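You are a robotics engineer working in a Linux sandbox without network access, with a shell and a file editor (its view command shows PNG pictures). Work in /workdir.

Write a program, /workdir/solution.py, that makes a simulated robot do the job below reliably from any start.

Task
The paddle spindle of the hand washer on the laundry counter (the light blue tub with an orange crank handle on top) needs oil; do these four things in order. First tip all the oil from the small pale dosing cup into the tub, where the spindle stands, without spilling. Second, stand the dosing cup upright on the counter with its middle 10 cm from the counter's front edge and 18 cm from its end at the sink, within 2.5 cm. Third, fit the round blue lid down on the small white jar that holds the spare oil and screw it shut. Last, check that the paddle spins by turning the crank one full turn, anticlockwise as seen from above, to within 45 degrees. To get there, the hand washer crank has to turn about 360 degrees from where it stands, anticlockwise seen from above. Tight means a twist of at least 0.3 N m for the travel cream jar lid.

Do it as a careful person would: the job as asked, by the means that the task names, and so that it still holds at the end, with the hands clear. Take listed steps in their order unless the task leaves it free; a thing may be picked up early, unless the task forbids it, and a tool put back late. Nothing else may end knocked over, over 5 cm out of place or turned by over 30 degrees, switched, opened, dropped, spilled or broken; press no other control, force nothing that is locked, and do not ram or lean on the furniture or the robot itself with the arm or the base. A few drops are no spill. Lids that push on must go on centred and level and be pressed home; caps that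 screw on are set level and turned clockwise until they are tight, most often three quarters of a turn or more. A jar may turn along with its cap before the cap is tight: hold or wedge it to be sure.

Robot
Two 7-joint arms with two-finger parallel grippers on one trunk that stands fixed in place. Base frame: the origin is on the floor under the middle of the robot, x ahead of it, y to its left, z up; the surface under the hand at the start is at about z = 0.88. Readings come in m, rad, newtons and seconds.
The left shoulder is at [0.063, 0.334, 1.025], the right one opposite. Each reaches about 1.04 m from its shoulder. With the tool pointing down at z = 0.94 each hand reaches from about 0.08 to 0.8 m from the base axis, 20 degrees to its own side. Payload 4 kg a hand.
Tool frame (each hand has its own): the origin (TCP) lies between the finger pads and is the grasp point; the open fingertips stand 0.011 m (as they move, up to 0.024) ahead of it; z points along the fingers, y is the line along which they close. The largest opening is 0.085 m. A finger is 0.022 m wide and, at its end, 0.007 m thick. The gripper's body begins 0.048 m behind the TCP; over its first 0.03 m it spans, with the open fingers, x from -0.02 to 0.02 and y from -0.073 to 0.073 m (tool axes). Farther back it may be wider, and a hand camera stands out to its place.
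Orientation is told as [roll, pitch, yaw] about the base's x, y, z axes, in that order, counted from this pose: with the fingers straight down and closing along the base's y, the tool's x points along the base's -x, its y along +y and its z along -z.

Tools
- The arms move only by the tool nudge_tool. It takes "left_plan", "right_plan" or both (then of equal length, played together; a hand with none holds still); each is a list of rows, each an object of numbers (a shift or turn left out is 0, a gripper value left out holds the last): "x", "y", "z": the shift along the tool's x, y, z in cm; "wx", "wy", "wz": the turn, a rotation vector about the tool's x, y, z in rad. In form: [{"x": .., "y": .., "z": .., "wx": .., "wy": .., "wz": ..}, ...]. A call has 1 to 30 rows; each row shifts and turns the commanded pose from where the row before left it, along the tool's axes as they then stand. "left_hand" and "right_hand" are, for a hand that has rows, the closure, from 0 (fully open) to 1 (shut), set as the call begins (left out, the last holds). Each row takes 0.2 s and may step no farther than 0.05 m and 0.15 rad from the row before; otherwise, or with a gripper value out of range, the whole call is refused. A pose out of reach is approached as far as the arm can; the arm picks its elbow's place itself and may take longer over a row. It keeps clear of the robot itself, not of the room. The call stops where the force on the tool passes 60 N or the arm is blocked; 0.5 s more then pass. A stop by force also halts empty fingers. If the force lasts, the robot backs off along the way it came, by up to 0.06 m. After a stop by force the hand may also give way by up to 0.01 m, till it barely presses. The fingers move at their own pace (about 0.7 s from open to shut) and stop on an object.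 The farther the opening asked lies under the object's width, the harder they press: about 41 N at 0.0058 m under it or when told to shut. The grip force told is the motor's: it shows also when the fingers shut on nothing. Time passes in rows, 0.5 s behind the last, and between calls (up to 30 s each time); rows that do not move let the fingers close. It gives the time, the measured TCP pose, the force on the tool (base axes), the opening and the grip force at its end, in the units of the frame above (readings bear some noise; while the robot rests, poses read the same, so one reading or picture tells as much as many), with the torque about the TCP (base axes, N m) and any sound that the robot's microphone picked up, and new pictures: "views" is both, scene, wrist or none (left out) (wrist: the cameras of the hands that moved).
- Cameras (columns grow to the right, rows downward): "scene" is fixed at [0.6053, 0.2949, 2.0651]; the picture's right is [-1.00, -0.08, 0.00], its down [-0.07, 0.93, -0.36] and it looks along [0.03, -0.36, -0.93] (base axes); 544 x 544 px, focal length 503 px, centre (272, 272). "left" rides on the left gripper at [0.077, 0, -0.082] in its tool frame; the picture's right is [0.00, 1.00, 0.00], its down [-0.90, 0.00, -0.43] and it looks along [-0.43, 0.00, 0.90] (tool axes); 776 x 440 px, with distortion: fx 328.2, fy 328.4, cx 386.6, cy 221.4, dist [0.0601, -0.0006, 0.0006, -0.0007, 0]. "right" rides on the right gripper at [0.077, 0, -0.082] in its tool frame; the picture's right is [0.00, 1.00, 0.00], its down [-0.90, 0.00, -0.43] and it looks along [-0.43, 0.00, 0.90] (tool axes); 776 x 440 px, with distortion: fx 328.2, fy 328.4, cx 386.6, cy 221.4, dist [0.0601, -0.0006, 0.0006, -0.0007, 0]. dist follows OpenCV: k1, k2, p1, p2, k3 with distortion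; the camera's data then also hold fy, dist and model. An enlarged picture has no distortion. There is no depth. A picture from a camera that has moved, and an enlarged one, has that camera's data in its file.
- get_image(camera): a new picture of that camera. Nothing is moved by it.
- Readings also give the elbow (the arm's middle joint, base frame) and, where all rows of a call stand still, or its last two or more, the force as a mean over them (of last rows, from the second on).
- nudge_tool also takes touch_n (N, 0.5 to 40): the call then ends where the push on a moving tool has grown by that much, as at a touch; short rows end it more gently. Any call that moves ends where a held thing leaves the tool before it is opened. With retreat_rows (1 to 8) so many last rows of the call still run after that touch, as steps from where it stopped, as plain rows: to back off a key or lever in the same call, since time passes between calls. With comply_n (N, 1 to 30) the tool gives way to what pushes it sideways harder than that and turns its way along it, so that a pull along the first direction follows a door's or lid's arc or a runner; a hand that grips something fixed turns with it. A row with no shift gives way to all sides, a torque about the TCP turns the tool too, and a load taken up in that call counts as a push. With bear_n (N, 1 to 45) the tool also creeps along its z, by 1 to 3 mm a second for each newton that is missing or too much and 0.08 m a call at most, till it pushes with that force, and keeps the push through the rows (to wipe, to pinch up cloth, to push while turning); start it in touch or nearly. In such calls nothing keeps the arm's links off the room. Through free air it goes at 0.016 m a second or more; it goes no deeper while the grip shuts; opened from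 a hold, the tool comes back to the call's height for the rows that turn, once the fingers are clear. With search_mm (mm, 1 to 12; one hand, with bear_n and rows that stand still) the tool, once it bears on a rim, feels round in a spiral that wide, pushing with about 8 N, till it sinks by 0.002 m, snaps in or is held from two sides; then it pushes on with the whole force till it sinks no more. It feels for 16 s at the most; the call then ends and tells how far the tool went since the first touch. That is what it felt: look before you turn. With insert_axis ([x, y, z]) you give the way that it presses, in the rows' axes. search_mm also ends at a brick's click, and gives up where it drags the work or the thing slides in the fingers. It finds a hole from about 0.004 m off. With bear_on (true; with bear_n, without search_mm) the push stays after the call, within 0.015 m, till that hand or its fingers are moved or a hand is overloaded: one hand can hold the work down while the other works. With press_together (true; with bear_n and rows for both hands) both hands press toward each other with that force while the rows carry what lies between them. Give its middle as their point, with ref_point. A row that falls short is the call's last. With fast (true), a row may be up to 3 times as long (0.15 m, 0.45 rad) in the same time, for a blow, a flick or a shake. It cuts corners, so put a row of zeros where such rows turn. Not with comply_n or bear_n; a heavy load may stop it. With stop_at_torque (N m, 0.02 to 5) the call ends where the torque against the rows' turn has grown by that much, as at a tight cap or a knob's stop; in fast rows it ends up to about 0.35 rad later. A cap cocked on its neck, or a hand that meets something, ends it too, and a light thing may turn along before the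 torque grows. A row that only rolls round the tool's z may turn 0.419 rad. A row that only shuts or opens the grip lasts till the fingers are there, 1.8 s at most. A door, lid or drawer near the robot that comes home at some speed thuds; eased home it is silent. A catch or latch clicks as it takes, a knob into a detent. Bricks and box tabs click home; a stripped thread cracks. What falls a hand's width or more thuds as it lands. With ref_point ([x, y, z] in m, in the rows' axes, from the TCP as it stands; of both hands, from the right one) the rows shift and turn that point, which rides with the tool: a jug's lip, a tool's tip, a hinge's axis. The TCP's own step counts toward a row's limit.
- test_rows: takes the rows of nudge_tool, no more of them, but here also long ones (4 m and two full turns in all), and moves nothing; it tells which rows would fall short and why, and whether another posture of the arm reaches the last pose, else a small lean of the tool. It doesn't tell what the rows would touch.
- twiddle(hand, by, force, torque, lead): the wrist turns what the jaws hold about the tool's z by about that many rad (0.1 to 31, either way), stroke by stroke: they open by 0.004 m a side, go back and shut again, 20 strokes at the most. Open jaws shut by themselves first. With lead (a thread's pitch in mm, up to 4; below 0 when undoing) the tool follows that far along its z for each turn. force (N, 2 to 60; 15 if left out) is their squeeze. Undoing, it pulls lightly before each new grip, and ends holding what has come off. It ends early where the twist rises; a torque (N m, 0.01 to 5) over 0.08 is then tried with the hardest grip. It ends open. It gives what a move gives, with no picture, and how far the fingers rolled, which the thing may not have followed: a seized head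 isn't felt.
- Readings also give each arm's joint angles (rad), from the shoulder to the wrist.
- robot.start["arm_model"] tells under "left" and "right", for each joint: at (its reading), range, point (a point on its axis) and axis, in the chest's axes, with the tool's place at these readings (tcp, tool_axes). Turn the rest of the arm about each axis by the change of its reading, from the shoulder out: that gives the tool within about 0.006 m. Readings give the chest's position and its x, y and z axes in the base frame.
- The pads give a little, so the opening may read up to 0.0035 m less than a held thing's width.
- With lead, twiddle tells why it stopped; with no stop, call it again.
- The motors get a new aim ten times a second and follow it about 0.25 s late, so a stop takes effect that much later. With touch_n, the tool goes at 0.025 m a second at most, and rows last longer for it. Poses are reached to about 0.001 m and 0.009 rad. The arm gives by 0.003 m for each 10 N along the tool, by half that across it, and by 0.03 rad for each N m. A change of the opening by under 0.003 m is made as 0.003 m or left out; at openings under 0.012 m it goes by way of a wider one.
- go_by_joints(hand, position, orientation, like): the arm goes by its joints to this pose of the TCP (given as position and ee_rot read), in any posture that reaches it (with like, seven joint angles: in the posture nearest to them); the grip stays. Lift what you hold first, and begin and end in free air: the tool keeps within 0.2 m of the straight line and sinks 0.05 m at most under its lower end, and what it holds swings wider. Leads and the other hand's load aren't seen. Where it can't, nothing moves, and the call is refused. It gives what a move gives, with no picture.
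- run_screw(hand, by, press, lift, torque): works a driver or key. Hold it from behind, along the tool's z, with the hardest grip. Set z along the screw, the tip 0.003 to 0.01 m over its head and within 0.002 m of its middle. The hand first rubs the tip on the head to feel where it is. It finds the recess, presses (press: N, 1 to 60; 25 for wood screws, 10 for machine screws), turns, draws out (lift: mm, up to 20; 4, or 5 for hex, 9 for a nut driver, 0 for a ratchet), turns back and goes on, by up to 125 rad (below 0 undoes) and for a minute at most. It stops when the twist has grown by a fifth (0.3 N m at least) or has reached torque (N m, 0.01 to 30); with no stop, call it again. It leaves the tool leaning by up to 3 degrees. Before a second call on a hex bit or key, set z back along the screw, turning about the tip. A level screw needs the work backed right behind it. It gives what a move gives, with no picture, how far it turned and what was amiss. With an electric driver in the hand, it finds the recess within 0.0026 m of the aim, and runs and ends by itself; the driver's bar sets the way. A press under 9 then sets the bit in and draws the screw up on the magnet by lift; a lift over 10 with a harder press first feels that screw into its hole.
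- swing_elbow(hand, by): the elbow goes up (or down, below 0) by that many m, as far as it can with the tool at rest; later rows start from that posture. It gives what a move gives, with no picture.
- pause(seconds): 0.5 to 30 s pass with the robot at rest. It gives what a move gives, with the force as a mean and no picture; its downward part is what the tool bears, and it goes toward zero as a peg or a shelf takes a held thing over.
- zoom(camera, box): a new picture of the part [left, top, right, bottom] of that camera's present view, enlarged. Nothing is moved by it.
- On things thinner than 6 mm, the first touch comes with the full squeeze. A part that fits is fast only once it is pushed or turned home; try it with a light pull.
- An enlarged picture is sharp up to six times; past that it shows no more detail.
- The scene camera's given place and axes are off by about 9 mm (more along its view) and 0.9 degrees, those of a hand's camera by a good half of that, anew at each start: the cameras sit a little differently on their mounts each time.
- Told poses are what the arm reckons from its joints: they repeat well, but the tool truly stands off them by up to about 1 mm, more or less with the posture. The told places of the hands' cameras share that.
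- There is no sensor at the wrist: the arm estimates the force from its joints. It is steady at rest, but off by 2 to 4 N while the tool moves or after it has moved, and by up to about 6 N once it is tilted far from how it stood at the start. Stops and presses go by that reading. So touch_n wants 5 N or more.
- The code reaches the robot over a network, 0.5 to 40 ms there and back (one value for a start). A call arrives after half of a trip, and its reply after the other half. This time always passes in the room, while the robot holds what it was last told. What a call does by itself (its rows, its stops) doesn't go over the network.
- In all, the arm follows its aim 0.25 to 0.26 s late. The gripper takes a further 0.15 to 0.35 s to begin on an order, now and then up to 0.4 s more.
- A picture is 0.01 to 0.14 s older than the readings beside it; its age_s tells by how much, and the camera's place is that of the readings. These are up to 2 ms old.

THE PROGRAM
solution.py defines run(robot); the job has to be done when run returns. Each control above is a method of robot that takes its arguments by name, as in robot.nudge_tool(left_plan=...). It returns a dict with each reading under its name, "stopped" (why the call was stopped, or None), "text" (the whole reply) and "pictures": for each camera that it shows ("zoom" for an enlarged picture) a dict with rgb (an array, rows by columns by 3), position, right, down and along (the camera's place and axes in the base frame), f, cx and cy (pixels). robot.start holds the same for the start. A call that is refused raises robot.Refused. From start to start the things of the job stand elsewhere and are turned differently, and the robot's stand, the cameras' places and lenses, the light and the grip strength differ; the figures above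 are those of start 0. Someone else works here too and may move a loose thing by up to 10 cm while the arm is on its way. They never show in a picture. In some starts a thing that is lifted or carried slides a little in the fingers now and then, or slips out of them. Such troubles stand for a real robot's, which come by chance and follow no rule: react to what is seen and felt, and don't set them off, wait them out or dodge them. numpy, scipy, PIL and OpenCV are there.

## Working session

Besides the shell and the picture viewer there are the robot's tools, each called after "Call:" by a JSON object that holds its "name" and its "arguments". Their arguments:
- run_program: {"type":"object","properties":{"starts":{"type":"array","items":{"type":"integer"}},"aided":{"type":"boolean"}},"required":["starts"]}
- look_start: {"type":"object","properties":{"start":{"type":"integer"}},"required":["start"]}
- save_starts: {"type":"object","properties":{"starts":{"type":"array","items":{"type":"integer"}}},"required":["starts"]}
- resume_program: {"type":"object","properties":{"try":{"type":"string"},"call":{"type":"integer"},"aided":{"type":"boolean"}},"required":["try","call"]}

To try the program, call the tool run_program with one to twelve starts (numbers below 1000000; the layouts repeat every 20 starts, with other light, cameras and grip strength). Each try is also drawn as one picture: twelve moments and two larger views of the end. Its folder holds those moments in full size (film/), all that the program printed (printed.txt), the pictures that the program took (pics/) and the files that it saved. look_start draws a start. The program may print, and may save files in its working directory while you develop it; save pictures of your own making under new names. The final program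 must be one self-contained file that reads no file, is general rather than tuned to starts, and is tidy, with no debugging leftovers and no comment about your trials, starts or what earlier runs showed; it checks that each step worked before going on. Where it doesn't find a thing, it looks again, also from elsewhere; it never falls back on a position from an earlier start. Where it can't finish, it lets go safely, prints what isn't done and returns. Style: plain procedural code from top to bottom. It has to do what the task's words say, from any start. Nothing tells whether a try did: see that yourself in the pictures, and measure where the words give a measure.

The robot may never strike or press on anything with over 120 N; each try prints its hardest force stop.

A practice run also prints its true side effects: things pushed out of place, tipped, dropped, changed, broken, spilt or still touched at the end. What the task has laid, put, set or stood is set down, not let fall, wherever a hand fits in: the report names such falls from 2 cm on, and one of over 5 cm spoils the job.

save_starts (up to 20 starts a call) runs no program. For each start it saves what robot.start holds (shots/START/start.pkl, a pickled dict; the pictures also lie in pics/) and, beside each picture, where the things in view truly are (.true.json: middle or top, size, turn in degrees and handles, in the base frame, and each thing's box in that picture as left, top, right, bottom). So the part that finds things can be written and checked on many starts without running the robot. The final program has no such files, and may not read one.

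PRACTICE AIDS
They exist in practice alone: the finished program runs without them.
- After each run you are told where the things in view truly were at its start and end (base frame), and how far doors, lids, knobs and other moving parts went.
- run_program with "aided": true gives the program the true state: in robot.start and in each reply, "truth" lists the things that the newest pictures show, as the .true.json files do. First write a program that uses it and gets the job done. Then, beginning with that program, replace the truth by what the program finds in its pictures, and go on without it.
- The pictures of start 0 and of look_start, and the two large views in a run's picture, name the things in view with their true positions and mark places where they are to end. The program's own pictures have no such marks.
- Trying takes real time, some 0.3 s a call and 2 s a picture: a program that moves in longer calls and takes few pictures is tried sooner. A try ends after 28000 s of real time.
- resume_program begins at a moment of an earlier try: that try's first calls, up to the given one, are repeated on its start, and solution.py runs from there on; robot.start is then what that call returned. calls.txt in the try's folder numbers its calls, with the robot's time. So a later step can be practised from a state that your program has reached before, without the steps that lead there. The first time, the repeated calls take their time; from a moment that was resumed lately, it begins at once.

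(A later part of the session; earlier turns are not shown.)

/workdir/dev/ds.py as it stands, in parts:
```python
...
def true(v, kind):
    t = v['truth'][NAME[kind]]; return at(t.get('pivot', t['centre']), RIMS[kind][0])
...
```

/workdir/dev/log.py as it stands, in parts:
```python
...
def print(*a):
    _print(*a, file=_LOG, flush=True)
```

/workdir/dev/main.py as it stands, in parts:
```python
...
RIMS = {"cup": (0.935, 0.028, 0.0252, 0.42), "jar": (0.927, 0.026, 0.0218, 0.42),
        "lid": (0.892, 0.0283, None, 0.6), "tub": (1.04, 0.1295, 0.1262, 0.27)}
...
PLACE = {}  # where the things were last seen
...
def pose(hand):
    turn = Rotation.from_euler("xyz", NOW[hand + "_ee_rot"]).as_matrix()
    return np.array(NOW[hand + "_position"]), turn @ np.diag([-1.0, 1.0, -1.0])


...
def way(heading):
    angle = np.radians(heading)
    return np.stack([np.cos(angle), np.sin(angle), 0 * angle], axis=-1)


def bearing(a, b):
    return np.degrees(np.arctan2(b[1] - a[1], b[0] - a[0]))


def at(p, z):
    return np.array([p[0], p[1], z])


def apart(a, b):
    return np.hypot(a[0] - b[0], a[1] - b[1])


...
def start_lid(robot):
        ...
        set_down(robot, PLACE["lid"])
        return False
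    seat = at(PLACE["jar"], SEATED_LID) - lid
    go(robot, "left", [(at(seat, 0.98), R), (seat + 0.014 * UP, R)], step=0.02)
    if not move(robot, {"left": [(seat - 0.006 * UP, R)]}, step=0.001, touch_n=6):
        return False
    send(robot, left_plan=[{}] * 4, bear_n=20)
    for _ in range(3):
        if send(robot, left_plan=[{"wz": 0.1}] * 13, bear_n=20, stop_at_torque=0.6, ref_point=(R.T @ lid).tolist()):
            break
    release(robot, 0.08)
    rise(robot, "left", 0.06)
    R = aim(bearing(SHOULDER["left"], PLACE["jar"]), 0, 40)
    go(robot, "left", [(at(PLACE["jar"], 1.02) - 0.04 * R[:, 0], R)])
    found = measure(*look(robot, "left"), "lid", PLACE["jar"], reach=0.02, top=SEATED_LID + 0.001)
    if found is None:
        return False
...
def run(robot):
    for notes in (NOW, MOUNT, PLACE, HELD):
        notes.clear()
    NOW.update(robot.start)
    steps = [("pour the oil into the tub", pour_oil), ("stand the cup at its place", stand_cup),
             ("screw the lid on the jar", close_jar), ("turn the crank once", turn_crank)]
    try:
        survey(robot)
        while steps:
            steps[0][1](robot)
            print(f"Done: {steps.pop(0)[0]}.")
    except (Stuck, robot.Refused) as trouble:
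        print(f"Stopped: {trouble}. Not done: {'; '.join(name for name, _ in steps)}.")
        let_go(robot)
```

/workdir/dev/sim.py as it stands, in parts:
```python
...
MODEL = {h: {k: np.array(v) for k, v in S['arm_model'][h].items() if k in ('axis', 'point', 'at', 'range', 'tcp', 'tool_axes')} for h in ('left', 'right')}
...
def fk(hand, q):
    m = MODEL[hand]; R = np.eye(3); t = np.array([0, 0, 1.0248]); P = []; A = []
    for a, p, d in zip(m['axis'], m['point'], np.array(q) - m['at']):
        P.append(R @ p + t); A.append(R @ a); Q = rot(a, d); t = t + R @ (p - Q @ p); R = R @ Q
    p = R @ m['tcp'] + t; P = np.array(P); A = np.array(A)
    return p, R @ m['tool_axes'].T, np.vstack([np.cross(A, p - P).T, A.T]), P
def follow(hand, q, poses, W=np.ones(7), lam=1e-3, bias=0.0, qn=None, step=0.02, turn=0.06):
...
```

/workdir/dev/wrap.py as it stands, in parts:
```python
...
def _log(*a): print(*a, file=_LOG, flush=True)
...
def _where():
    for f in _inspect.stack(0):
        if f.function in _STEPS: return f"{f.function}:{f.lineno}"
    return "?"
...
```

```bash
cd /workdir/dev; cat wrap.py sim.py x1.py; ls ../runs
```

```text
# ================= development wrapper
import json as _json, inspect as _inspect, time as _time
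_LOG = open("log.txt", "w"); _TRUTH = open("truth.jsonl", "w"); _T = {}
np.set_printoptions(precision=4, suppress=True, linewidth=200)
def _log(*a): print(*a, file=_LOG, flush=True)
_STEPS = ("survey", "search", "look_at_washer", "pick_up", "set_down", "pour_oil", "stand_cup", "start_lid", "tighten_lid", "close_jar", "turn_crank", "let_go", "free_cup", "experiment")
def _where():
    for f in _inspect.stack(0):
        if f.function in _STEPS: return f"{f.function}:{f.lineno}"
    return "?"
class _Robot:
    def __init__(self, robot): self._r = robot; self.start = robot.start; self.Refused = robot.Refused; self.n = 0; self._rec(robot.start, "start")
    def _rec(self, r, tag):
        for t in r.get("truth") or []:
            old = _T.get(t["name"])
            if old and "centre" in t and t["name"] not in ("hand washer crank",) and np.linalg.norm(np.array(t["centre"]) - old["centre"]) > 0.006: _log("   MOVED", t["name"], old["centre"], "->", t["centre"], t.get("tilt"))
            _T[t["name"]] = t
        if r.get("pictures"):
            _TRUTH.write(_json.dumps(dict(tag=tag, time=r.get("time"), truth=r.get("truth"), cams={k: list(map(float, v["position"])) for k, v in r["pictures"].items()},
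                hands={h: [r[h + "_position"], r[h + "_ee_rot"], r[h + "_width"]] for h in ("left", "right")})) + "\n"); _TRUTH.flush()
    def __getattr__(self, name):
        def call(**kw):
            r = getattr(self._r, name)(**kw); self.n += 1; tag = _where()
            ex = " | ".join(l for l in r["text"].split("\n") if not l.startswith(("time", "left_", "right_", "chest")) and "joints allow" not in l)
            opts = {k: (len(v) if k.endswith("plan") else np.round(v, 3).tolist() if not isinstance(v, str) else v) for k, v in kw.items()}
            for h in ("left", "right"):
                if h + "_plan" in kw or name != "nudge_tool":
                    _log(self.n, tag, h[0], f"t{r['time']}", r[h + "_position"], "q", str(np.round(r[h + "_joint angles"], 1).tolist()).replace(" ", ""), "F", r[h + "_ft_force"], "M", r[h + "_moment"], "w", r[h + "_width"], r[h + "_finger_force"], str(opts).replace("'", "").replace("_plan", ""), ex[:160])
            self._rec(r, tag.split(":")[0])
            return r
        return call
_NAME = {"cup": "dosing cup", "jar": "travel cream jar", "lid": "travel cream jar lid", "tub": "hand washer crank"}
def _err(kind, p):
    t = _T.get(_NAME.get(kind))
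    return "" if t is None or p is None else "ERR " + str(np.round((p[:2] - t.get("pivot", t["centre"])[:2]) * 1000, 1))
def _spy(name, fmt):
    f = globals()[name]
    def g(*a, **k):
        t0 = _time.time(); r = f(*a, **k); _log("  >", name, fmt(a, r), f"{_time.time() - t0:.1f}s"); return r
    globals()[name] = g
_spy("find_ring", lambda a, r: f"{a[1]} {r} {_err(a[1], r)}")
_spy("fit_ring", lambda a, r: f"{a[1]} {r[0]} r {r[1]:.4f} fit {r[2]:.2f} {_err(a[1], r[0])}")
_spy("calibrate", lambda a, r: f"{r} {MOUNT}")
_spy("tie_points", lambda a, r: len(r))
_spy("held_lid", lambda a, r: r)
_spy("oil_in_cup", lambda a, r: r)
_spy("free_grip", lambda a, r: f"{r[0]:.0f} off {r[0] - bearing(SHOULDER[a[0]], a[1]):.0f} lean {r[1]} clear {clearance(HAND, a[1], aim(*r, a[3]), a[4]):.3f}")
_spy("plan_pour", lambda a, r: [round(float(p[2]), 2) for p, _ in r[::2]])
def _washer(a, r):
    k = _T.get("hand washer crank")
    return f"{r} crank {PLACE.get('crank')} bridge {PLACE.get('bridge')} " + (f"TRUE {bearing(k['pivot'], k['handles'][0]) % 360:.0f} {(_T['hand washer']['yaw'] + 90) % 360}" if k else "")
_spy("find_washer", _washer)
_spy("find_counter", lambda a, r: f"{r} {PLACE.get('corner')} {PLACE.get('inward')} " + (f"TRUE {np.array(_T['laundry counter']['top'][:2]) - [.148, .75]}" if "laundry counter" in _T else ""))
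_run = run
def run(robot):
    robot = _Robot(robot)
    (experiment if "experiment" in globals() else _run)(robot)
import pickle, numpy as np, re
from main import aim, subdivide, Rotation as Rot, station
S = pickle.load(open('/workdir/shots/0/start.pkl', 'rb'))
MODEL = {h: {k: np.array(v) for k, v in S['arm_model'][h].items() if k in ('axis', 'point', 'at', 'range', 'tcp', 'tool_axes')} for h in ('left', 'right')}
def rot(a, d):
    K = np.array([[0, -a[2], a[1]], [a[2], 0, -a[0]], [-a[1], a[0], 0]]); return np.eye(3) + np.sin(d) * K + (1 - np.cos(d)) * K @ K
def fk(hand, q):
    m = MODEL[hand]; R = np.eye(3); t = np.array([0, 0, 1.0248]); P = []; A = []
    for a, p, d in zip(m['axis'], m['point'], np.array(q) - m['at']):
        P.append(R @ p + t); A.append(R @ a); Q = rot(a, d); t = t + R @ (p - Q @ p); R = R @ Q
    p = R @ m['tcp'] + t; P = np.array(P); A = np.array(A)
    return p, R @ m['tool_axes'].T, np.vstack([np.cross(A, p - P).T, A.T]), P
def follow(hand, q, poses, W=np.ones(7), lam=1e-3, bias=0.0, qn=None, step=0.02, turn=0.06):
    q = np.array(q, float); lo, hi = MODEL[hand]['range'].T; worst = 0; qs = []
    for p1, R1 in subdivide([fk(hand, q)[:2], *poses], step, turn)[1:]:
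        for it in range(6):
            p, R, J, _ = fk(hand, q)
            e = np.r_[p1 - p, Rot.from_matrix(R1 @ R.T).as_rotvec()]
            if it and np.abs(e).max() < 3e-4: break
            Jw = J * W; Ji = W[:, None] * Jw.T @ np.linalg.inv(Jw @ Jw.T + lam ** 2 * np.eye(6))
            dq = Ji @ e
            if bias and it == 0: dq += (np.eye(7) - Ji @ J) @ (bias * (qn - q))
            q = np.clip(q + dq / max(1, np.abs(dq).max() / 0.3), lo, hi)
        worst = max(worst, np.linalg.norm(e[:3]) + 0.1 * np.linalg.norm(e[3:])); qs.append(q)
    return q, worst, np.array(qs)
if __name__ == '__main__':
    np.set_printoptions(precision=2, suppress=True, linewidth=200)
    for run, s in (('008_start1', 1), ('008_start15', 15)):
        d = pickle.load(open(f'/workdir/shots/{s}/start.pkl', 'rb'))
        for hand in ('left', 'right'):
            q = np.array(d[hand + '_joint angles'])
            L = [l for l in open(f'/workdir/runs/{run}/log.txt') if l.startswith('both ' + hand)]
            P = {'left': [(0.40, 0.20, 1.22, 0, 0, 90), (0.52, 0.18, 1.15, -20, 0, 0), (0.40, 0.24, 1.12, -10, 25, 0), (0.46, 0.10, 1.22, -30, 50, 0)], 'right': [(0.36, -0.2, 1.25, 0, 0, -90), (0.45, -0.18, 1.25, 20, 0, 0), (0.40, -0.12, 1.25, 35, 25, 0), (0.46, -0.27, 1.28, 10, 40, 0)]}[hand]
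            print(hand, q)
            for l, st in zip(L, P):
                qt = np.array(re.search(r'q \[([^]]*)\]', l).group(1).split(), float)
                print('  true', qt, 'sim', follow(hand, q, [station(*st)])[0]); q = qt

def experiment(robot):
    NOW.update(robot.start)
    def say(tag): print(tag, NOW["time"], NOW["left_joint angles"], NOW["left_elbow"], NOW["left_position"], [l for l in NOW["text"].split("\n") if not l.startswith(("time", "left_", "right_", "chest"))])
    p, R = pose("left")
    go(robot, "left", [(at(p, 1.2), R), (np.array([.54, .2, 1.18]), aim(-16, 0))]); say("out")
    NOW.update(robot.swing_elbow(hand="left", by=0.2)); say("swing")
    NOW.update(robot.go_by_joints(hand="left", position=NOW["left_position"], orientation=NOW["left_ee_rot"], like=[0.3, 0.4, 0, 1.0, 0, 1.75, 0])); say("joints")
    NOW.update(robot.swing_elbow(hand="left", by=0.2)); say("swing")
    NOW.update(robot.go_by_joints(hand="left", position=[.52, .25, 1.18], orientation=NOW["left_ee_rot"], like=[0.3, 0.4, 0, 1.0, 0, 1.75, 0])); say("joints")
    NOW.update(robot.swing_elbow(hand="right", by=0.3)); print(NOW["time"], NOW["right_joint angles"], NOW["right_elbow"])
002_start0
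003_start0
004_start0
005_start0
006_start0
007_start17
007_start2
007_start8
008_start1
008_start10
008_start15
008_start3
008_start4
008_start5
008_start6
008_start7
008_start9
009_start15
009_start8
009_start9
010_start15
010_start9
011_start15
011_start9
012_start15
012_start9
013_start15
013_start9
014_start15
014_start9
015_start15
015_start9
016_start15
016_start9
017_start15
017_start9
018_start11
018_start12
019_start11
020_start11
```

```bash
cd /workdir/dev; cat kin.py | head -40; python - <<'E'
import pickle, json, glob
import numpy as np
np.set_printoptions(precision=2, suppress=True, linewidth=200)
print(sorted(glob.glob('/workdir/shots/*'))[:50])
for s in range(20):
    d = pickle.load(open(f'/workdir/shots/{s}/start.pkl','rb'))
    print(s, d['left_position'], d['left_joint angles'], d['right_position'], d['right_joint angles'])
print(d['arm_model']['left'])
E
```

```text
import pickle, numpy as np, json
from scipy.spatial.transform import Rotation as Rot
from scipy.optimize import least_squares
import sys; sys.path.insert(0,'/workdir/dev')
from base import aim
S=pickle.load(open('/workdir/shots/0/start.pkl','rb'))
def fk(hand,q):
    m=S['arm_model'][hand]; R=np.eye(3); t=np.array([0,0,1.0248]); pts=[]
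    for a,p,d in zip(m['axis'],m['point'],np.array(q)-m['at']):
        p=np.array(p); pts.append(R@p+t)
        Q=Rot.from_rotvec(np.array(a)*d).as_matrix()
        t=t+R@(p-Q@p); R=R@Q
    return R@m['tcp']+t, R@np.array(m['tool_axes']).T, np.array(pts)
def ik(hand,p,R,q0,w=0.002):
    lo,hi=np.array(S['arm_model'][hand]['range']).T
    def f(q):
        a,B,pts=fk(hand,q)
        return np.r_[a-p,0.3*Rot.from_matrix(B@R.T).as_rotvec(),w*q[2]]
    r=least_squares(f,np.clip(q0,lo+.03,hi-.03),bounds=(lo+.02,hi-.02))
    return r.x, np.linalg.norm(r.fun[:6])
def truth(s):
    seen={}
    for c in ['scene','left','right']:
        for t in json.load(open(f'/workdir/shots/{s}/pics/000_{c}.true.json'))['things']: seen.setdefault(t['name'],t)
    return seen
SH={'left':np.array([0.063,0.334]),'right':np.array([0.063,-0.334])}
def radial(hand,p): d=np.array(p[:2])-SH[hand]; return np.degrees(np.arctan2(d[1],d[0]))
if __name__=='__main__':
    np.set_printoptions(precision=2,suppress=True,linewidth=200)
    for s in range(20):
        T=truth(s); cup=np.array(T['dosing cup']['centre']); piv=np.array(T['hand washer crank']['pivot']); jar=np.array(T['travel cream jar']['centre'])
        top=T['laundry counter']['top']; goal=np.array([top[0]-.048,top[1]-.57,.92])
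        out=[]
        def t(name,hand,p,lean,flip=True,dh=0):
            h=radial(hand,p); q0=[-np.radians(h),0.6,0,1.5,0,0.8,-0.1 if flip else 3]
            q,e=ik(hand,np.array(p),aim(h+dh,lean,flip),q0); out.append(f"{name} e{e*1000:.0f} q4={q[3]:.2f} q6={q[5]:.2f}")
        t('cup','left',[*cup[:2],.92],0); t('goal','left',goal,0); t('goalup','left',goal+[0,0,.12],0)
        h=np.radians(radial('left',piv)); u=np.array([np.cos(h),np.sin(h),0])
        t('prepour','left',[*(piv-0.06*u)[:2],1.15],30); t('pour','left',[*(piv-0.06*u)[:2],1.13],118)
        t('hold','right',[*jar[:2],.9],68)
['/workdir/shots/0', '/workdir/shots/1', '/workdir/shots/10', '/workdir/shots/11', '/workdir/shots/12', '/workdir/shots/13', '/workdir/shots/14', '/workdir/shots/15', '/workdir/shots/16', '/workdir/shots/17', '/workdir/shots/18', '/workdir/shots/19', '/workdir/shots/2', '/workdir/shots/3', '/workdir/shots/4', '/workdir/shots/5', '/workdir/shots/6', '/workdir/shots/7', '/workdir/shots/8', '/workdir/shots/9']
0 [0.3676, 0.0777, 1.2514] [0.637, 0.271, -0.073, 0.873, 0.019, 1.997, 2.44] [0.3165, -0.2035, 1.2509] [0.712, -0.023, 0.25, 1.22, 0.007, 1.944, 2.681]
1 [0.3565, 0.1192, 1.25] [0.616, 0.175, 0.003, 1.002, 0.0, 1.963, 2.529] [0.3291, -0.1824, 1.2501] [0.497, 0.031, 0.0, 1.168, 0.0, 1.941, 2.646]
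2 [0.3478, 0.1438, 1.2509] [0.496, 0.126, -0.093, 1.061, 0.012, 1.957, 2.557] [0.3405, -0.1587, 1.2506] [0.494, 0.091, -0.058, 1.103, 0.005, 1.951, 2.594]
3 [0.3548, 0.1253, 1.2509] [0.543, 0.166, -0.082, 1.012, 0.014, 1.963, 2.524] [0.3454, -0.1488, 1.2516] [0.449, 0.113, -0.14, 1.072, 0.017, 1.953, 2.562]
4 [0.3281, 0.1837, 1.2508] [0.459, 0.031, -0.037, 1.164, 0.002, 1.946, 2.646] [0.3462, -0.148, 1.2508] [0.45, 0.117, -0.14, 1.072, 0.017, 1.953, 2.56]
5 [0.3627, 0.1001, 1.2509] [0.496, 0.23, -0.229, 0.935, 0.056, 1.981, 2.445] [0.3124, -0.2098, 1.2509] [1.848, -0.178, 1.126, 1.253, 0.173, 1.962, 2.48]
6 [0.3627, 0.1002, 1.2515] [0.586, 0.222, -0.087, 0.939, 0.023, 1.979, 2.478] [0.3317, -0.1777, 1.2509] [0.48, 0.045, -0.028, 1.15, 0.002, 1.946, 2.634]
7 [0.3661, 0.0874, 1.2509] [0.614, 0.251, -0.084, 0.901, 0.023, 1.99, 2.456] [0.3283, -0.1846, 1.251] [0.482, 0.03, -0.017, 1.166, 0.007, 1.946, 2.649]
8 [0.3354, 0.1703, 1.2509] [0.475, 0.063, -0.052, 1.131, 0.003, 1.948, 2.616] [0.3592, -0.1122, 1.2505] [0.56, 0.197, -0.093, 0.976, 0.019, 1.972, 2.498]
9 [0.3539, 0.1291, 1.2515] [0.506, 0.161, -0.12, 1.018, 0.023, 1.963, 2.524] [0.3162, -0.2044, 1.2513] [0.764, -0.026, 0.298, 1.222, 0.009, 1.946, 2.679]
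10 [0.3615, 0.1046, 1.2511] [0.546, 0.215, -0.136, 0.951, 0.031, 1.977, 2.475] [0.3199, -0.1976, 1.2508] [0.511, -0.003, 0.044, 1.201, 0.0, 1.944, 2.676]
11 [0.3348, 0.1719, 1.251] [0.522, 0.058, 0.003, 1.136, 0.0, 1.948, 2.623] [0.3536, -0.1294, 1.2511] [0.508, 0.161, -0.117, 1.018, 0.019, 1.967, 2.517]
12 [0.338, 0.1652, 1.2509] [0.501, 0.075, -0.033, 1.119, 0.002, 1.948, 2.608] [0.3659, -0.0871, 1.2508] [0.656, 0.248, -0.016, 0.904, 0.003, 1.99, 2.471]
13 [0.3499, 0.1381, 1.2511] [0.504, 0.14, -0.091, 1.044, 0.007, 1.96, 2.548] [0.344, -0.1533, 1.251] [0.499, 0.103, -0.065, 1.086, 0.007, 1.953, 2.58]
14 [0.3716, 0.0596, 1.2509] [0.634, 0.318, -0.141, 0.812, 0.049, 2.016, 2.395] [0.322, -0.1941, 1.2514] [0.478, 0.005, 0.005, 1.19, 0.0, 1.946, 2.669]
15 [0.2998, 0.2261, 1.2508] [1.511, -0.168, 0.866, 1.288, 0.138, 1.958, 2.543] [0.354, -0.127, 1.2509] [0.55, 0.162, -0.066, 1.018, 0.012, 1.963, 2.531]
16 [0.3725, 0.0513, 1.2511] [0.688, 0.332, -0.068, 0.785, 0.024, 2.025, 2.4] [0.3173, -0.2027, 1.251] [0.71, -0.021, 0.246, 1.216, 0.005, 1.946, 2.679]
17 [0.3549, 0.1263, 1.251] [0.513, 0.168, -0.119, 1.011, 0.023, 1.965, 2.519] [0.3467, -0.1468, 1.2767] [0.387, 0.155, -0.239, 0.939, 0.042, 2.051, 2.536]
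18 [0.3444, 0.1508, 1.2513] [0.403, 0.113, -0.188, 1.077, 0.021, 1.955, 2.559] [0.3472, -0.143, 1.2516] [0.456, 0.127, -0.147, 1.058, 0.019, 1.957, 2.548]
19 [0.3376, 0.166, 1.2504] [0.525, 0.073, -0.005, 1.122, 0.0, 1.948, 2.613] [0.3587, -0.1146, 1.2518] [0.583, 0.188, -0.054, 0.981, 0.01, 1.969, 2.508]
{'at': [0.525, 0.07261, -0.00541, 1.12137, 0.0007, 1.94866, 2.61223], 'range': [[-3.05433, 3.05433], [-2.19911, 2.19911], [-3.05433, 3.05433], [0.03491, 2.53073], [-3.05433, 3.05433], [-2.04204, 2.04204], [-3.05433, 3.05433]], 'point': [[0.06, 0.33, -0.1284], [0.0627, 0.3347, 0.0], [0.0791, 0.3325, 0.2098], [0.0891, 0.3194, 0.4197], [0.253, 0.2159, 0.4964], [0.3379, 0.1659, 0.5353], [0.3377, 0.1659, 0.3679]], 'axis': [[0.0, 0.0, -1.0], [0.5012, 0.8653, 0.0], [0.0627, -0.0363, 0.9974], [0.5058, 0.8626, -0.0004], [0.8022, -0.4702, 0.368], [0.5056, 0.8628, 0.0003], [-0.0008, 0.0008, -1.0]], 'slides': [False, False, False, False, False, False, False], 'tcp': [0.3376, 0.166, 0.2258], 'tool_axes': [[-1.0, 0.0008, 0.0008], [0.0008, 1.0, 0.0007], [-0.0008, 0.0008, -1.0]]}
```

```bash
cd /workdir/dev; cat > fake.py <<'E'
"""Kinematic stand-in for the robot: checks reach and posture of main.py on all layouts."""
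import sys, pickle, json, inspect, io, contextlib, numpy as np
import main as M
from main import Rotation as Rot
from sim import fk, follow, MODEL
from scipy.optimize import least_squares
def truth(s):
    seen = {}
    for c in ['scene', 'left', 'right']:
        for t in json.load(open(f'/workdir/shots/{s}/pics/000_{c}.true.json'))['things']: seen.setdefault(t['name'], t)
    return seen
STEPS = ("survey", "search", "look_at_washer", "pick_up", "set_down", "pour_oil", "stand_cup", "start_lid", "tighten_lid", "close_jar", "turn_crank", "let_go", "straighten")
def where():
    f = sys._getframe()
    while f:
        if f.f_code.co_name in STEPS: return f.f_code.co_name, f.f_lineno, f.f_locals
        f = f.f_back
class Refused(Exception): pass
class Fake:
    Refused = Refused
    def __init__(self, s, seed=0, shift=0.0):
        d = pickle.load(open(f'/workdir/shots/{s}/start.pkl', 'rb')); T = truth(s); rng = np.random.default_rng(seed * 100 + s)
        self.q = {h: np.array(d[h + '_joint angles']) for h in ('left', 'right')}; self.w = dict(left=.085, right=.085); self.log = []; self.t = 0; self.strokes = 0; self.resets = 0
        k = T['hand washer crank']; top = np.array(T['laundry counter']['top'])
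        self.P = {kind: M.at(T[n].get('pivot', T[n]['centre']), M.RIMS[kind][0]) for kind, n in dict(cup='dosing cup', jar='travel cream jar', lid='travel cream jar lid', tub='hand washer crank').items()}
        self.crank = M.bearing(k['pivot'], k['handles'][0]) % 360; self.bridge = (T['hand washer']['yaw'] + 90) % 360; self.corner = M.at(top - [.148, .75, 0], 0)
        if shift:
            self.crank = rng.uniform(0, 360)
            for kind in ('cup', 'jar', 'lid'):
                for _ in range(99):
                    p = self.P[kind] + shift * rng.uniform(0.3, 1) * M.way(rng.uniform(0, 360))
                    if p[0] > self.corner[0] + .04 and all(M.apart(p, o) > M.RIMS[n][1] + .06 for n, o in self.P.items() if n != kind): self.P[kind] = p; break
        self.start = self.reply(); self.near = {}
    def reply(self, stopped=None, **more):
        r = dict(stopped=stopped, time=self.t, text='', **more)
        for h in self.q:
            p, R, _, P = fk(h, self.q[h])
            r.update({h + '_position': p, h + '_ee_rot': Rot.from_matrix(R @ np.diag([-1., 1, -1])).as_euler('xyz'), h + '_width': self.w[h], h + '_joint angles': list(self.q[h]), h + '_ft_force': [0, 0, 0], h + '_moment': [0, 0, 0], h + '_elbow': P[3]})
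        return r
    def poses(self, h, rows):
        p, R = fk(h, self.q[h])[:2]; out = []
        for r in rows:
            p = p + R @ np.array([r.get(k, 0) for k in 'xyz']) / 100; R = R @ Rot.from_rotvec([r.get(k, 0) for k in ('wx', 'wy', 'wz')]).as_matrix(); out.append((p, R))
        return out
    def test_rows(self, **kw):
        for h in self.q:
            if h + '_plan' in kw:
                assert len(kw[h + '_plan']) <= 30
                if follow(h, self.q[h], self.poses(h, kw[h + '_plan']))[1] > .004: return {h + ' hand would fall short': 1, 'text': 'short'}
        return {'text': 'every row is in reach'}
    def nudge_tool(self, **kw):
        fn, line, loc = where(); stopped = None
        for h in self.q:
            if h + '_plan' not in kw: continue
            rows = kw[h + '_plan']
            if 'touch_n' in kw and fn in ('set_down', 'start_lid'): rows = rows[:len(rows) * 2 // 3]; stopped = 'touch'
            if 'stop_at_torque' in kw and fn == 'tighten_lid':
                self.strokes += 1
                if self.strokes > 2: stopped = 'torque'
            q0 = self.q[h]; self.q[h], err, qs = follow(h, q0, self.poses(h, rows))
            lo, hi = MODEL[h]['range'].T; margin = np.minimum(qs - lo, hi - qs).min(0)
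            self.log.append((fn, line, h, err, self.q[h], margin, fk(h, self.q[h])[0], np.abs(np.diff(np.vstack([q0, qs]), axis=0)).max()))
            if h + '_hand' in kw:
                self.w[h] = .085 * (1 - kw[h + '_hand'])
                if kw[h + '_hand'] == 1: self.w[h] = {'turn_crank': .0235, 'tighten_lid': .058 if h == 'left' else .054}.get(fn, .055)
            if fn == 'turn_crank' and self.w[h] < .03: self.crank += np.degrees(sum((fk(h, a)[1] @ [r.get(k, 0) for k in ('wx', 'wy', 'wz')])[2] for r, a in zip(rows, [q0] * 99)))
        self.t += .5 + .2 * len(rows)
        return self.reply(stopped)
    def pause(self, seconds): self.t += seconds; return self.reply()
    def go_by_joints(self, hand, position, orientation, like):
        R = Rot.from_euler('xyz', orientation).as_matrix() @ np.diag([-1., 1, -1]); lo, hi = MODEL[hand]['range'].T
        def f(q):
            a, B = fk(hand, q)[:2]; return np.r_[a - position, .3 * Rot.from_matrix(B @ R.T).as_rotvec(), .002 * (q - like)]
        r = least_squares(f, np.clip(like, lo + .03, hi - .03), bounds=(lo, hi))
        if np.linalg.norm(r.fun[:6]) > .002: raise Refused('go_by_joints')
        self.q[hand] = r.x; self.t += 6; self.resets += 1
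        self.log.append((where()[0], where()[1], hand, 0, r.x, np.minimum(r.x - lo, hi - r.x), np.array(position), 0))
        return self.reply()
def patch(F):
    def view(hand): return dict(hand=hand, tcp=M.pose(hand)[0], position=M.pose(hand)[0], axes=np.eye(3))
    M.view_of = view
    M.calibrate = lambda views: True
    def find_ring(views, kind, near=None, reach=0, top=None):
        if top: return M.at(F.P['jar'], top)
        if where()[0] == 'stand_cup': return M.PLACE['cup']
        return F.P[kind].copy()
    M.find_ring = find_ring
    M.fit_ring = lambda view, kind, c: (c, M.RIMS[kind][1], 1)
    def washer(views): M.PLACE.update(tub=F.P['tub'], crank=F.crank % 360, bridge=F.bridge); return True
    M.find_washer = washer
    def counter(views): M.PLACE.update(corner=F.corner, inward=0.); return True
    M.find_counter = counter
    M.oil_in_cup = lambda view: False
    M.held_lid = lambda view: np.array([0, 0, -.01])
def one(job):
    s, seed, shift = job
    F = Fake(s, seed, shift); patch(F); out = io.StringIO()
    with contextlib.redirect_stdout(out): M.run(F)
    return job, out.getvalue(), F.log, F.t, F.resets, F.P
if __name__ == '__main__':
    from multiprocessing import Pool
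    np.set_printoptions(precision=2, suppress=True, linewidth=200)
    a = sys.argv[1:]
    if a[0] == 'one':
        job, out, log, t, n, P = one((int(a[1]), int(a[2]), float(a[3]))); print(P)
        for l in log: print(l[0], l[1], l[2][0], f'e{l[3] * 1000:.0f}', l[6], l[4], 'lim', np.flatnonzero(l[5] < .05) + 1, f'{l[7]:.2f}')
        print(out)
    else:
        jobs = [(s, seed, float(a[0])) for seed in range(int(a[1])) for s in range(20)]; bad = 0
        for job, out, log, t, n, P in Pool(2).imap(one, jobs):
            short = sorted({f'{l[0]}:{l[1]}{l[2][0]} q{np.flatnonzero(l[5] < .02) + 1}' for l in log if l[3] > .004})
            jump = sorted({f'{l[0]}:{l[1]}{l[2][0]}' for l in log if l[7] > .5})
            bad += 'Stopped' in out
            if short or 'Stopped' in out or len(a) > 2: print(job[:2], f't{t:.0f} resets {n}', 'OK' if 'Stopped' not in out else out.split('Stopped: ')[1].split('. Not')[0], short, 'jump' if jump else '', jump or '')
        print('failed', bad, 'of', len(jobs))
E
export OMP_NUM_THREADS=1 OPENBLAS_NUM_THREADS=1; time python fake.py 0 1 v
```

```text
multiprocessing.pool.RemoteTraceback: 
"""
Traceback (most recent call last):
  File "/workdir/dev/fake.py", line 97, in one
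    F = Fake(s, seed, shift); patch(F); out = io.StringIO()
  File "/workdir/dev/fake.py", line 25, in __init__
    self.P = {kind: M.at(T[n].get('pivot', T[n]['centre']), M.RIMS[kind][0]) for kind, n in dict(cup='dosing cup', jar='travel cream jar', lid='travel cream jar lid', tub='hand washer crank').items()}
                         ~^^^
KeyError: 'travel cream jar lid'
"""

The above exception was the direct cause of the following exception:

Traceback (most recent call last):
  File "/workdir/dev/fake.py", line 110, in <module>
    for job, out, log, t, n, P in Pool(2).imap(one, jobs):
                                  ~~~~~~~~~~~~^^^^^^^^^^^
KeyError: 'travel cream jar lid'

real	0m1.395s
user	0m0.840s
sys	0m0.515s
```

```bash
cd /workdir/dev; python - <<'E'
s=open('fake.py').read()
s=s.replace("    return seen\nSTEPS","    top = seen['laundry counter']['top']\n    seen.setdefault('travel cream jar lid', dict(centre=[top[0] + .152, top[1] - .32, .886]))\n    return seen\nSTEPS")
open('fake.py','w').write(s)
E
export OMP_NUM_THREADS=1 OPENBLAS_NUM_THREADS=1; time python fake.py 0 1 v 2>&1 | tail -30
```

```text
(0, 0) t158 resets 0 the left arm doesn't reach [0.42 0.37 1.14] ['let_go:745l q[6]', 'pick_up:542l q[4 6 7]', 'start_lid:625l q[6]', 'tighten_lid:681l q[6]'] jump ['pick_up:542l']
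(1, 0) t211 resets 0 OK []  
(2, 0) t165 resets 0 the left arm doesn't reach [0.31 0.34 1.14] ['let_go:745l q[6]', 'pick_up:542l q[1 4 6 7]', 'set_down:566l q[3]', 'tighten_lid:681l q[6]'] jump ['pick_up:542l']
(3, 0) t29 resets 0 the left arm doesn't reach [ 0.31 -0.06  0.97] ['pick_up:546l q[1]'] jump ['pick_up:542l', 'pick_up:546l']
(4, 0) t54 resets 0 the left arm doesn't reach [ 0.61 -0.26  1.2 ] ['pour_oil:580l q[1]']  
(5, 0) t123 resets 0 the right arm doesn't reach [0.3  0.2  0.92] ['survey:520r q[6]', 'tighten_lid:664r q[1]']  
(6, 0) t121 resets 0 the right arm doesn't reach [0.31 0.06 0.92] ['let_go:745l q[6]', 'tighten_lid:664r q[4]']  
(7, 0) t157 resets 0 the left arm doesn't reach [0.41 0.43 1.14] ['let_go:745l q[6]', 'tighten_lid:681l q[6]']  
(8, 0) t157 resets 0 the left arm doesn't reach [0.46 0.46 1.14] ['let_go:745l q[4 6]', 'tighten_lid:681l q[6]']  
(9, 0) t156 resets 0 the left arm doesn't reach [0.43 0.31 1.14] ['let_go:745l q[6]', 'tighten_lid:681l q[6]'] jump ['let_go:745r', 'tighten_lid:664r']
(10, 0) t159 resets 0 the left arm doesn't reach [0.37 0.42 1.14] ['let_go:745l q[6]', 'tighten_lid:681l q[6]']  
(11, 0) t67 resets 0 the left arm doesn't reach [ 0.61 -0.23  1.14] ['pour_oil:588l q[5 7]', 'pour_oil:588l q[7]', 'set_down:565l q[5 6 7]']  
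(12, 0) t49 resets 0 the left arm doesn't reach [ 0.67 -0.23  1.2 ] ['pour_oil:580l q[5 7]', 'pour_oil:580l q[7]'] jump ['pour_oil:580l']
(13, 0) t96 resets 0 the left arm doesn't reach [0.35 0.32 0.98] ['let_go:745l q[6]', 'pick_up:542l q[5]', 'start_lid:625l q[5]'] jump ['set_down:565l']
(14, 0) t68 resets 0 the left arm doesn't reach [ 0.62 -0.21  1.15] ['pick_up:542l q[4 6 7]', 'pour_oil:588l q[5 7]', 'pour_oil:588l q[7]'] jump ['pick_up:542l']
(15, 0) t27 resets 0 the left arm doesn't reach [0.5  0.16 0.97] ['pick_up:546l q[1 7]'] jump ['let_go:745l', 'pick_up:542l', 'pick_up:546l']
(16, 0) t158 resets 0 the left arm doesn't reach [0.38 0.4  1.14] ['let_go:745l q[6]', 'start_lid:625l q[7]', 'tighten_lid:681l q[6]'] jump ['pour_oil:580l']
(17, 0) t96 resets 0 the left arm doesn't reach [0.31 0.22 0.98] ['let_go:745l q[4 6]', 'pick_up:542l q[5]', 'start_lid:625l q[5]']  
(18, 0) t54 resets 0 the left arm doesn't reach [ 0.63 -0.19  1.2 ] ['pour_oil:580l q[1]']  
(19, 0) t210 resets 0 OK ['turn_crank:719r q[1]'] jump ['set_down:565l']
failed 18 of 20
real	0m16.509s
user	0m30.559s
sys	0m0.207s
```

```bash
cd /workdir/dev; grep -E '^[0-9]+ [a-z_]+:[0-9]+ l' ../runs/018_start12/log.txt | sed -E 's/ F \[.*//' | awk '!s[$2 $5 $6 $7]++' | head -42; python fake.py one 12 0 0 | grep -v ' r e' | head -30
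```

```text
1 survey:520 l t3.3 [0.4007, 0.2001, 1.2193] q7 1.23
2 survey:522 l t4.0 [0.4004, 0.1998, 1.2193] q7 1.23
3 survey:520 l t6.7 [0.5199, 0.1795, 1.1506] q7 0.14
4 survey:522 l t7.4 [0.5194, 0.1799, 1.1505] q7 0.15
5 survey:520 l t8.9 [0.4008, 0.2397, 1.1198] q7 -0.26
6 survey:522 l t9.7 [0.4004, 0.2399, 1.12] q7 -0.26
7 survey:520 l t12.1 [0.4597, 0.0999, 1.22] q7 -0.1
8 survey:522 l t13.5 [0.4597, 0.0999, 1.22] q7 -0.1
9 survey:520 l t15.6 [0.3799, 0.3404, 1.2] q7 -0.16
10 survey:522 l t16.3 [0.3799, 0.3403, 1.1996] q7 -0.16
12 pick_up:539 l t22.7 [0.3799, 0.3402, 1.1996] q7 -0.16
13 pick_up:542 l t26.7 [0.4409, 0.015, 0.9988] q7 -0.27
14 pick_up:543 l t27.5 [0.4411, 0.0149, 0.9992] q7 -0.27
15 pick_up:546 l t28.5 [0.4618, -0.0001, 0.9641] q7 -0.34
16 pick_up:547 l t29.2 [0.4615, -0.0, 0.9642] q7 -0.34
17 pick_up:548 l t31.9 [0.4616, 0.0006, 0.9109] q7 -0.33
18 pick_up:549 l t32.7 [0.4615, 0.0004, 0.9107] q7 -0.33
19 pick_up:550 l t34.8 [0.4616, 0.0005, 0.9109] q7 -0.33
20 pick_up:552 l t35.9 [0.4615, 0.0003, 0.9302] q7 -0.33
21 pour_oil:580 l t44.9 [0.6671, -0.2275, 1.1996] q7 -0.79
22 pour_oil:581 l t45.7 [0.6671, -0.2274, 1.1994] q7 -0.8
23 pour_oil:587 l t47.2 [0.668, -0.2269, 1.1147] q7 -1.02
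24 pour_oil:588 l t53.8 [0.6839, -0.233, 1.127] q7 -3.05
25 pour_oil:588 l t58.3 [0.6804, -0.2082, 1.1449] q7 -3.02
26 pour_oil:589 l t62.9 [0.6803, -0.2082, 1.1451] q7 -3.02
27 pour_oil:590 l t68.3 [0.6681, -0.2267, 1.1999] q7 -0.65
28 pour_oil:591 l t69.1 [0.6678, -0.2267, 1.1998] q7 -0.65
29 set_down:565 l t72.7 [0.4306, -0.1378, 0.929] q7 -0.18
30 set_down:566 l t75.9 [0.4305, -0.1381, 0.9109] q7 -0.18
31 set_down:568 l t77.3 [0.4303, -0.1379, 0.9105] q7 -0.18
32 set_down:570 l t79.0 [0.416, -0.1194, 1.0004] q7 -0.18
33 stand_cup:608 l t79.8 [0.4162, -0.1197, 1.0001] q7 -0.18
34 pick_up:539 l t80.5 [0.4162, -0.1197, 1.0] q7 -0.18
35 pick_up:542 l t86.4 [0.6373, 0.0712, 0.991] q7 -1.9
36 pick_up:543 l t87.2 [0.6372, 0.0711, 0.991] q7 -1.9
37 pick_up:546 l t88.2 [0.6301, 0.1094, 0.9226] q7 -1.73
38 pick_up:547 l t89.3 [0.6301, 0.1098, 0.9224] q7 -1.73
39 pick_up:548 l t90.8 [0.6296, 0.1102, 0.9012] q7 -1.71
40 pick_up:549 l t91.6 [0.6296, 0.1104, 0.9014] q7 -1.71
41 pick_up:550 l t93.3 [0.6297, 0.1103, 0.9017] q7 -1.71
42 pick_up:552 l t94.5 [0.6298, 0.1099, 0.9218] q7 -1.73
43 start_lid:625 l t97.8 [0.4276, 0.3378, 0.9783] q7 -1.62
{'cup': array([0.46, 0.  , 0.94]), 'jar': array([0.39, 0.38, 0.93]), 'lid': array([0.63, 0.11, 0.89]), 'tub': array([ 0.73, -0.17,  1.04])}
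survey 520 l e0 [0.4  0.2  1.22] [ 0.48  0.15  0.15  1.14 -0.02  1.86  1.23] lim [] 0.04
survey 522 l e0 [0.4  0.2  1.22] [ 0.48  0.15  0.15  1.14 -0.02  1.86  1.23] lim [] 0.00
survey 520 l e0 [0.52 0.18 1.15] [ 0.51  0.43  0.36  0.99 -0.15  1.74  0.15] lim [] 0.04
survey 522 l e0 [0.52 0.18 1.15] [ 0.51  0.43  0.36  0.99 -0.15  1.74  0.15] lim [] 0.00
survey 520 l e0 [0.4  0.24 1.12] [ 0.67 -0.24  0.27  1.91  0.18  1.04 -0.27] lim [] 0.15
survey 522 l e0 [0.4  0.24 1.12] [ 0.67 -0.24  0.27  1.91  0.18  1.04 -0.27] lim [] 0.00
survey 520 l e0 [0.46 0.1  1.22] [ 0.81 -0.23  0.22  1.85  0.15  0.65 -0.13] lim [] 0.05
survey 522 l e0 [0.46 0.1  1.22] [ 0.81 -0.23  0.22  1.85  0.15  0.65 -0.13] lim [] 0.00
survey 520 l e0 [0.38 0.34 1.2 ] [ 0.6  -0.28  0.43  1.63  0.17  1.42 -0.17] lim [] 0.06
survey 522 l e0 [0.38 0.34 1.2 ] [ 0.6  -0.28  0.43  1.63  0.17  1.42 -0.17] lim [] 0.00
pick_up 539 l e0 [0.38 0.34 1.2 ] [ 0.6  -0.28  0.43  1.63  0.17  1.42 -0.17] lim [] 0.00
pick_up 542 l e0 [0.44 0.01 1.  ] [ 1.41  0.2   0.86  2.41  0.51 -0.43 -0.51] lim [] 0.32
pick_up 543 l e0 [0.44 0.01 1.  ] [ 1.41  0.2   0.86  2.41  0.51 -0.43 -0.51] lim [] 0.00
pick_up 546 l e0 [ 0.46 -0.    0.96] [ 1.31  0.38  0.81  2.4   0.53 -0.59 -0.59] lim [] 0.05
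pick_up 547 l e0 [ 0.46 -0.    0.96] [ 1.31  0.38  0.81  2.4   0.53 -0.59 -0.59] lim [] 0.00
pick_up 548 l e0 [0.46 0.   0.91] [ 1.24  0.59  0.78  2.45  0.45 -0.85 -0.58] lim [] 0.02
pick_up 549 l e0 [0.46 0.   0.91] [ 1.24  0.59  0.78  2.45  0.45 -0.85 -0.58] lim [] 0.00
pick_up 550 l e0 [0.46 0.   0.91] [ 1.24  0.59  0.78  2.45  0.45 -0.85 -0.58] lim [] 0.00
pick_up 552 l e0 [0.46 0.   0.93] [ 1.27  0.51  0.79  2.44  0.48 -0.76 -0.58] lim [] 0.03
pour_oil 580 l e58 [ 0.67 -0.23  1.2 ] [ 1.27  1.03  1.72  0.71  1.92 -1.1  -3.05] lim [5 7] 1.04
pour_oil 580 l e15 [ 0.67 -0.23  1.2 ] [ 1.26  1.07  1.83  0.71  1.8  -1.15 -3.05] lim [7] 0.04
pour_oil 580 l e15 [ 0.67 -0.23  1.2 ] [ 1.25  1.09  1.89  0.71  1.74 -1.18 -3.05] lim [7] 0.02
set_down 565 l e0 [0.46 0.   0.93] [ 1.61  1.07  1.62  2.45  0.93 -1.3  -1.33] lim [7] 0.14
set_down 566 l e0 [0.46 0.   0.91] [ 1.58  1.14  1.55  2.47  0.84 -1.35 -1.3 ] lim [] 0.01
set_down 568 l e0 [0.46 0.   0.91] [ 1.58  1.14  1.55  2.47  0.84 -1.35 -1.3 ] lim [] 0.00
set_down 570 l e0 [0.44 0.01 1.  ] [ 1.76  0.88  1.85  2.42  1.21 -1.19 -1.41] lim [] 0.07
let_go 743 l e0 [0.44 0.01 1.  ] [ 1.76  0.88  1.85  2.42  1.21 -1.19 -1.41] lim [] 0.00
let_go 745 l e0 [0.44 0.01 1.22] [ 2.02  0.69  2.33  1.89  1.81 -1.26 -2.04] lim [] 0.04
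Stopped: the left arm doesn't reach [ 0.67 -0.23  1.2 ]. Not done: pour the oil into the tub; stand the cup at its place; screw the lid on the jar; turn the crank once.
```

```bash
cd /workdir/dev; python - <<'E'
s=open('wrap.py').read()
s=s.replace('_T = {}\n','_T = {}; _CALLS = open("calls.jsonl", "w")\n',1)
s=s.replace('            r = getattr(self._r, name)(**kw); self.n += 1; tag = _where()\n','''            r = getattr(self._r, name)(**kw); self.n += 1; tag = _where()
            if name == "test_rows": _log(self.n, tag, "test_rows", r["text"][:150].replace("\\n", " ")); return r
            _CALLS.write(_json.dumps(dict(name=name, tag=tag, kw=kw, r={k: v for k, v in r.items() if k not in ("pictures", "truth", "text")}), default=lambda a: np.asarray(a).tolist()) + "\\n"); _CALLS.flush()
''')
open('wrap.py','w').write(s)
E
cat main.py wrap.py > ../solution.py
```

```text
(no output)
```

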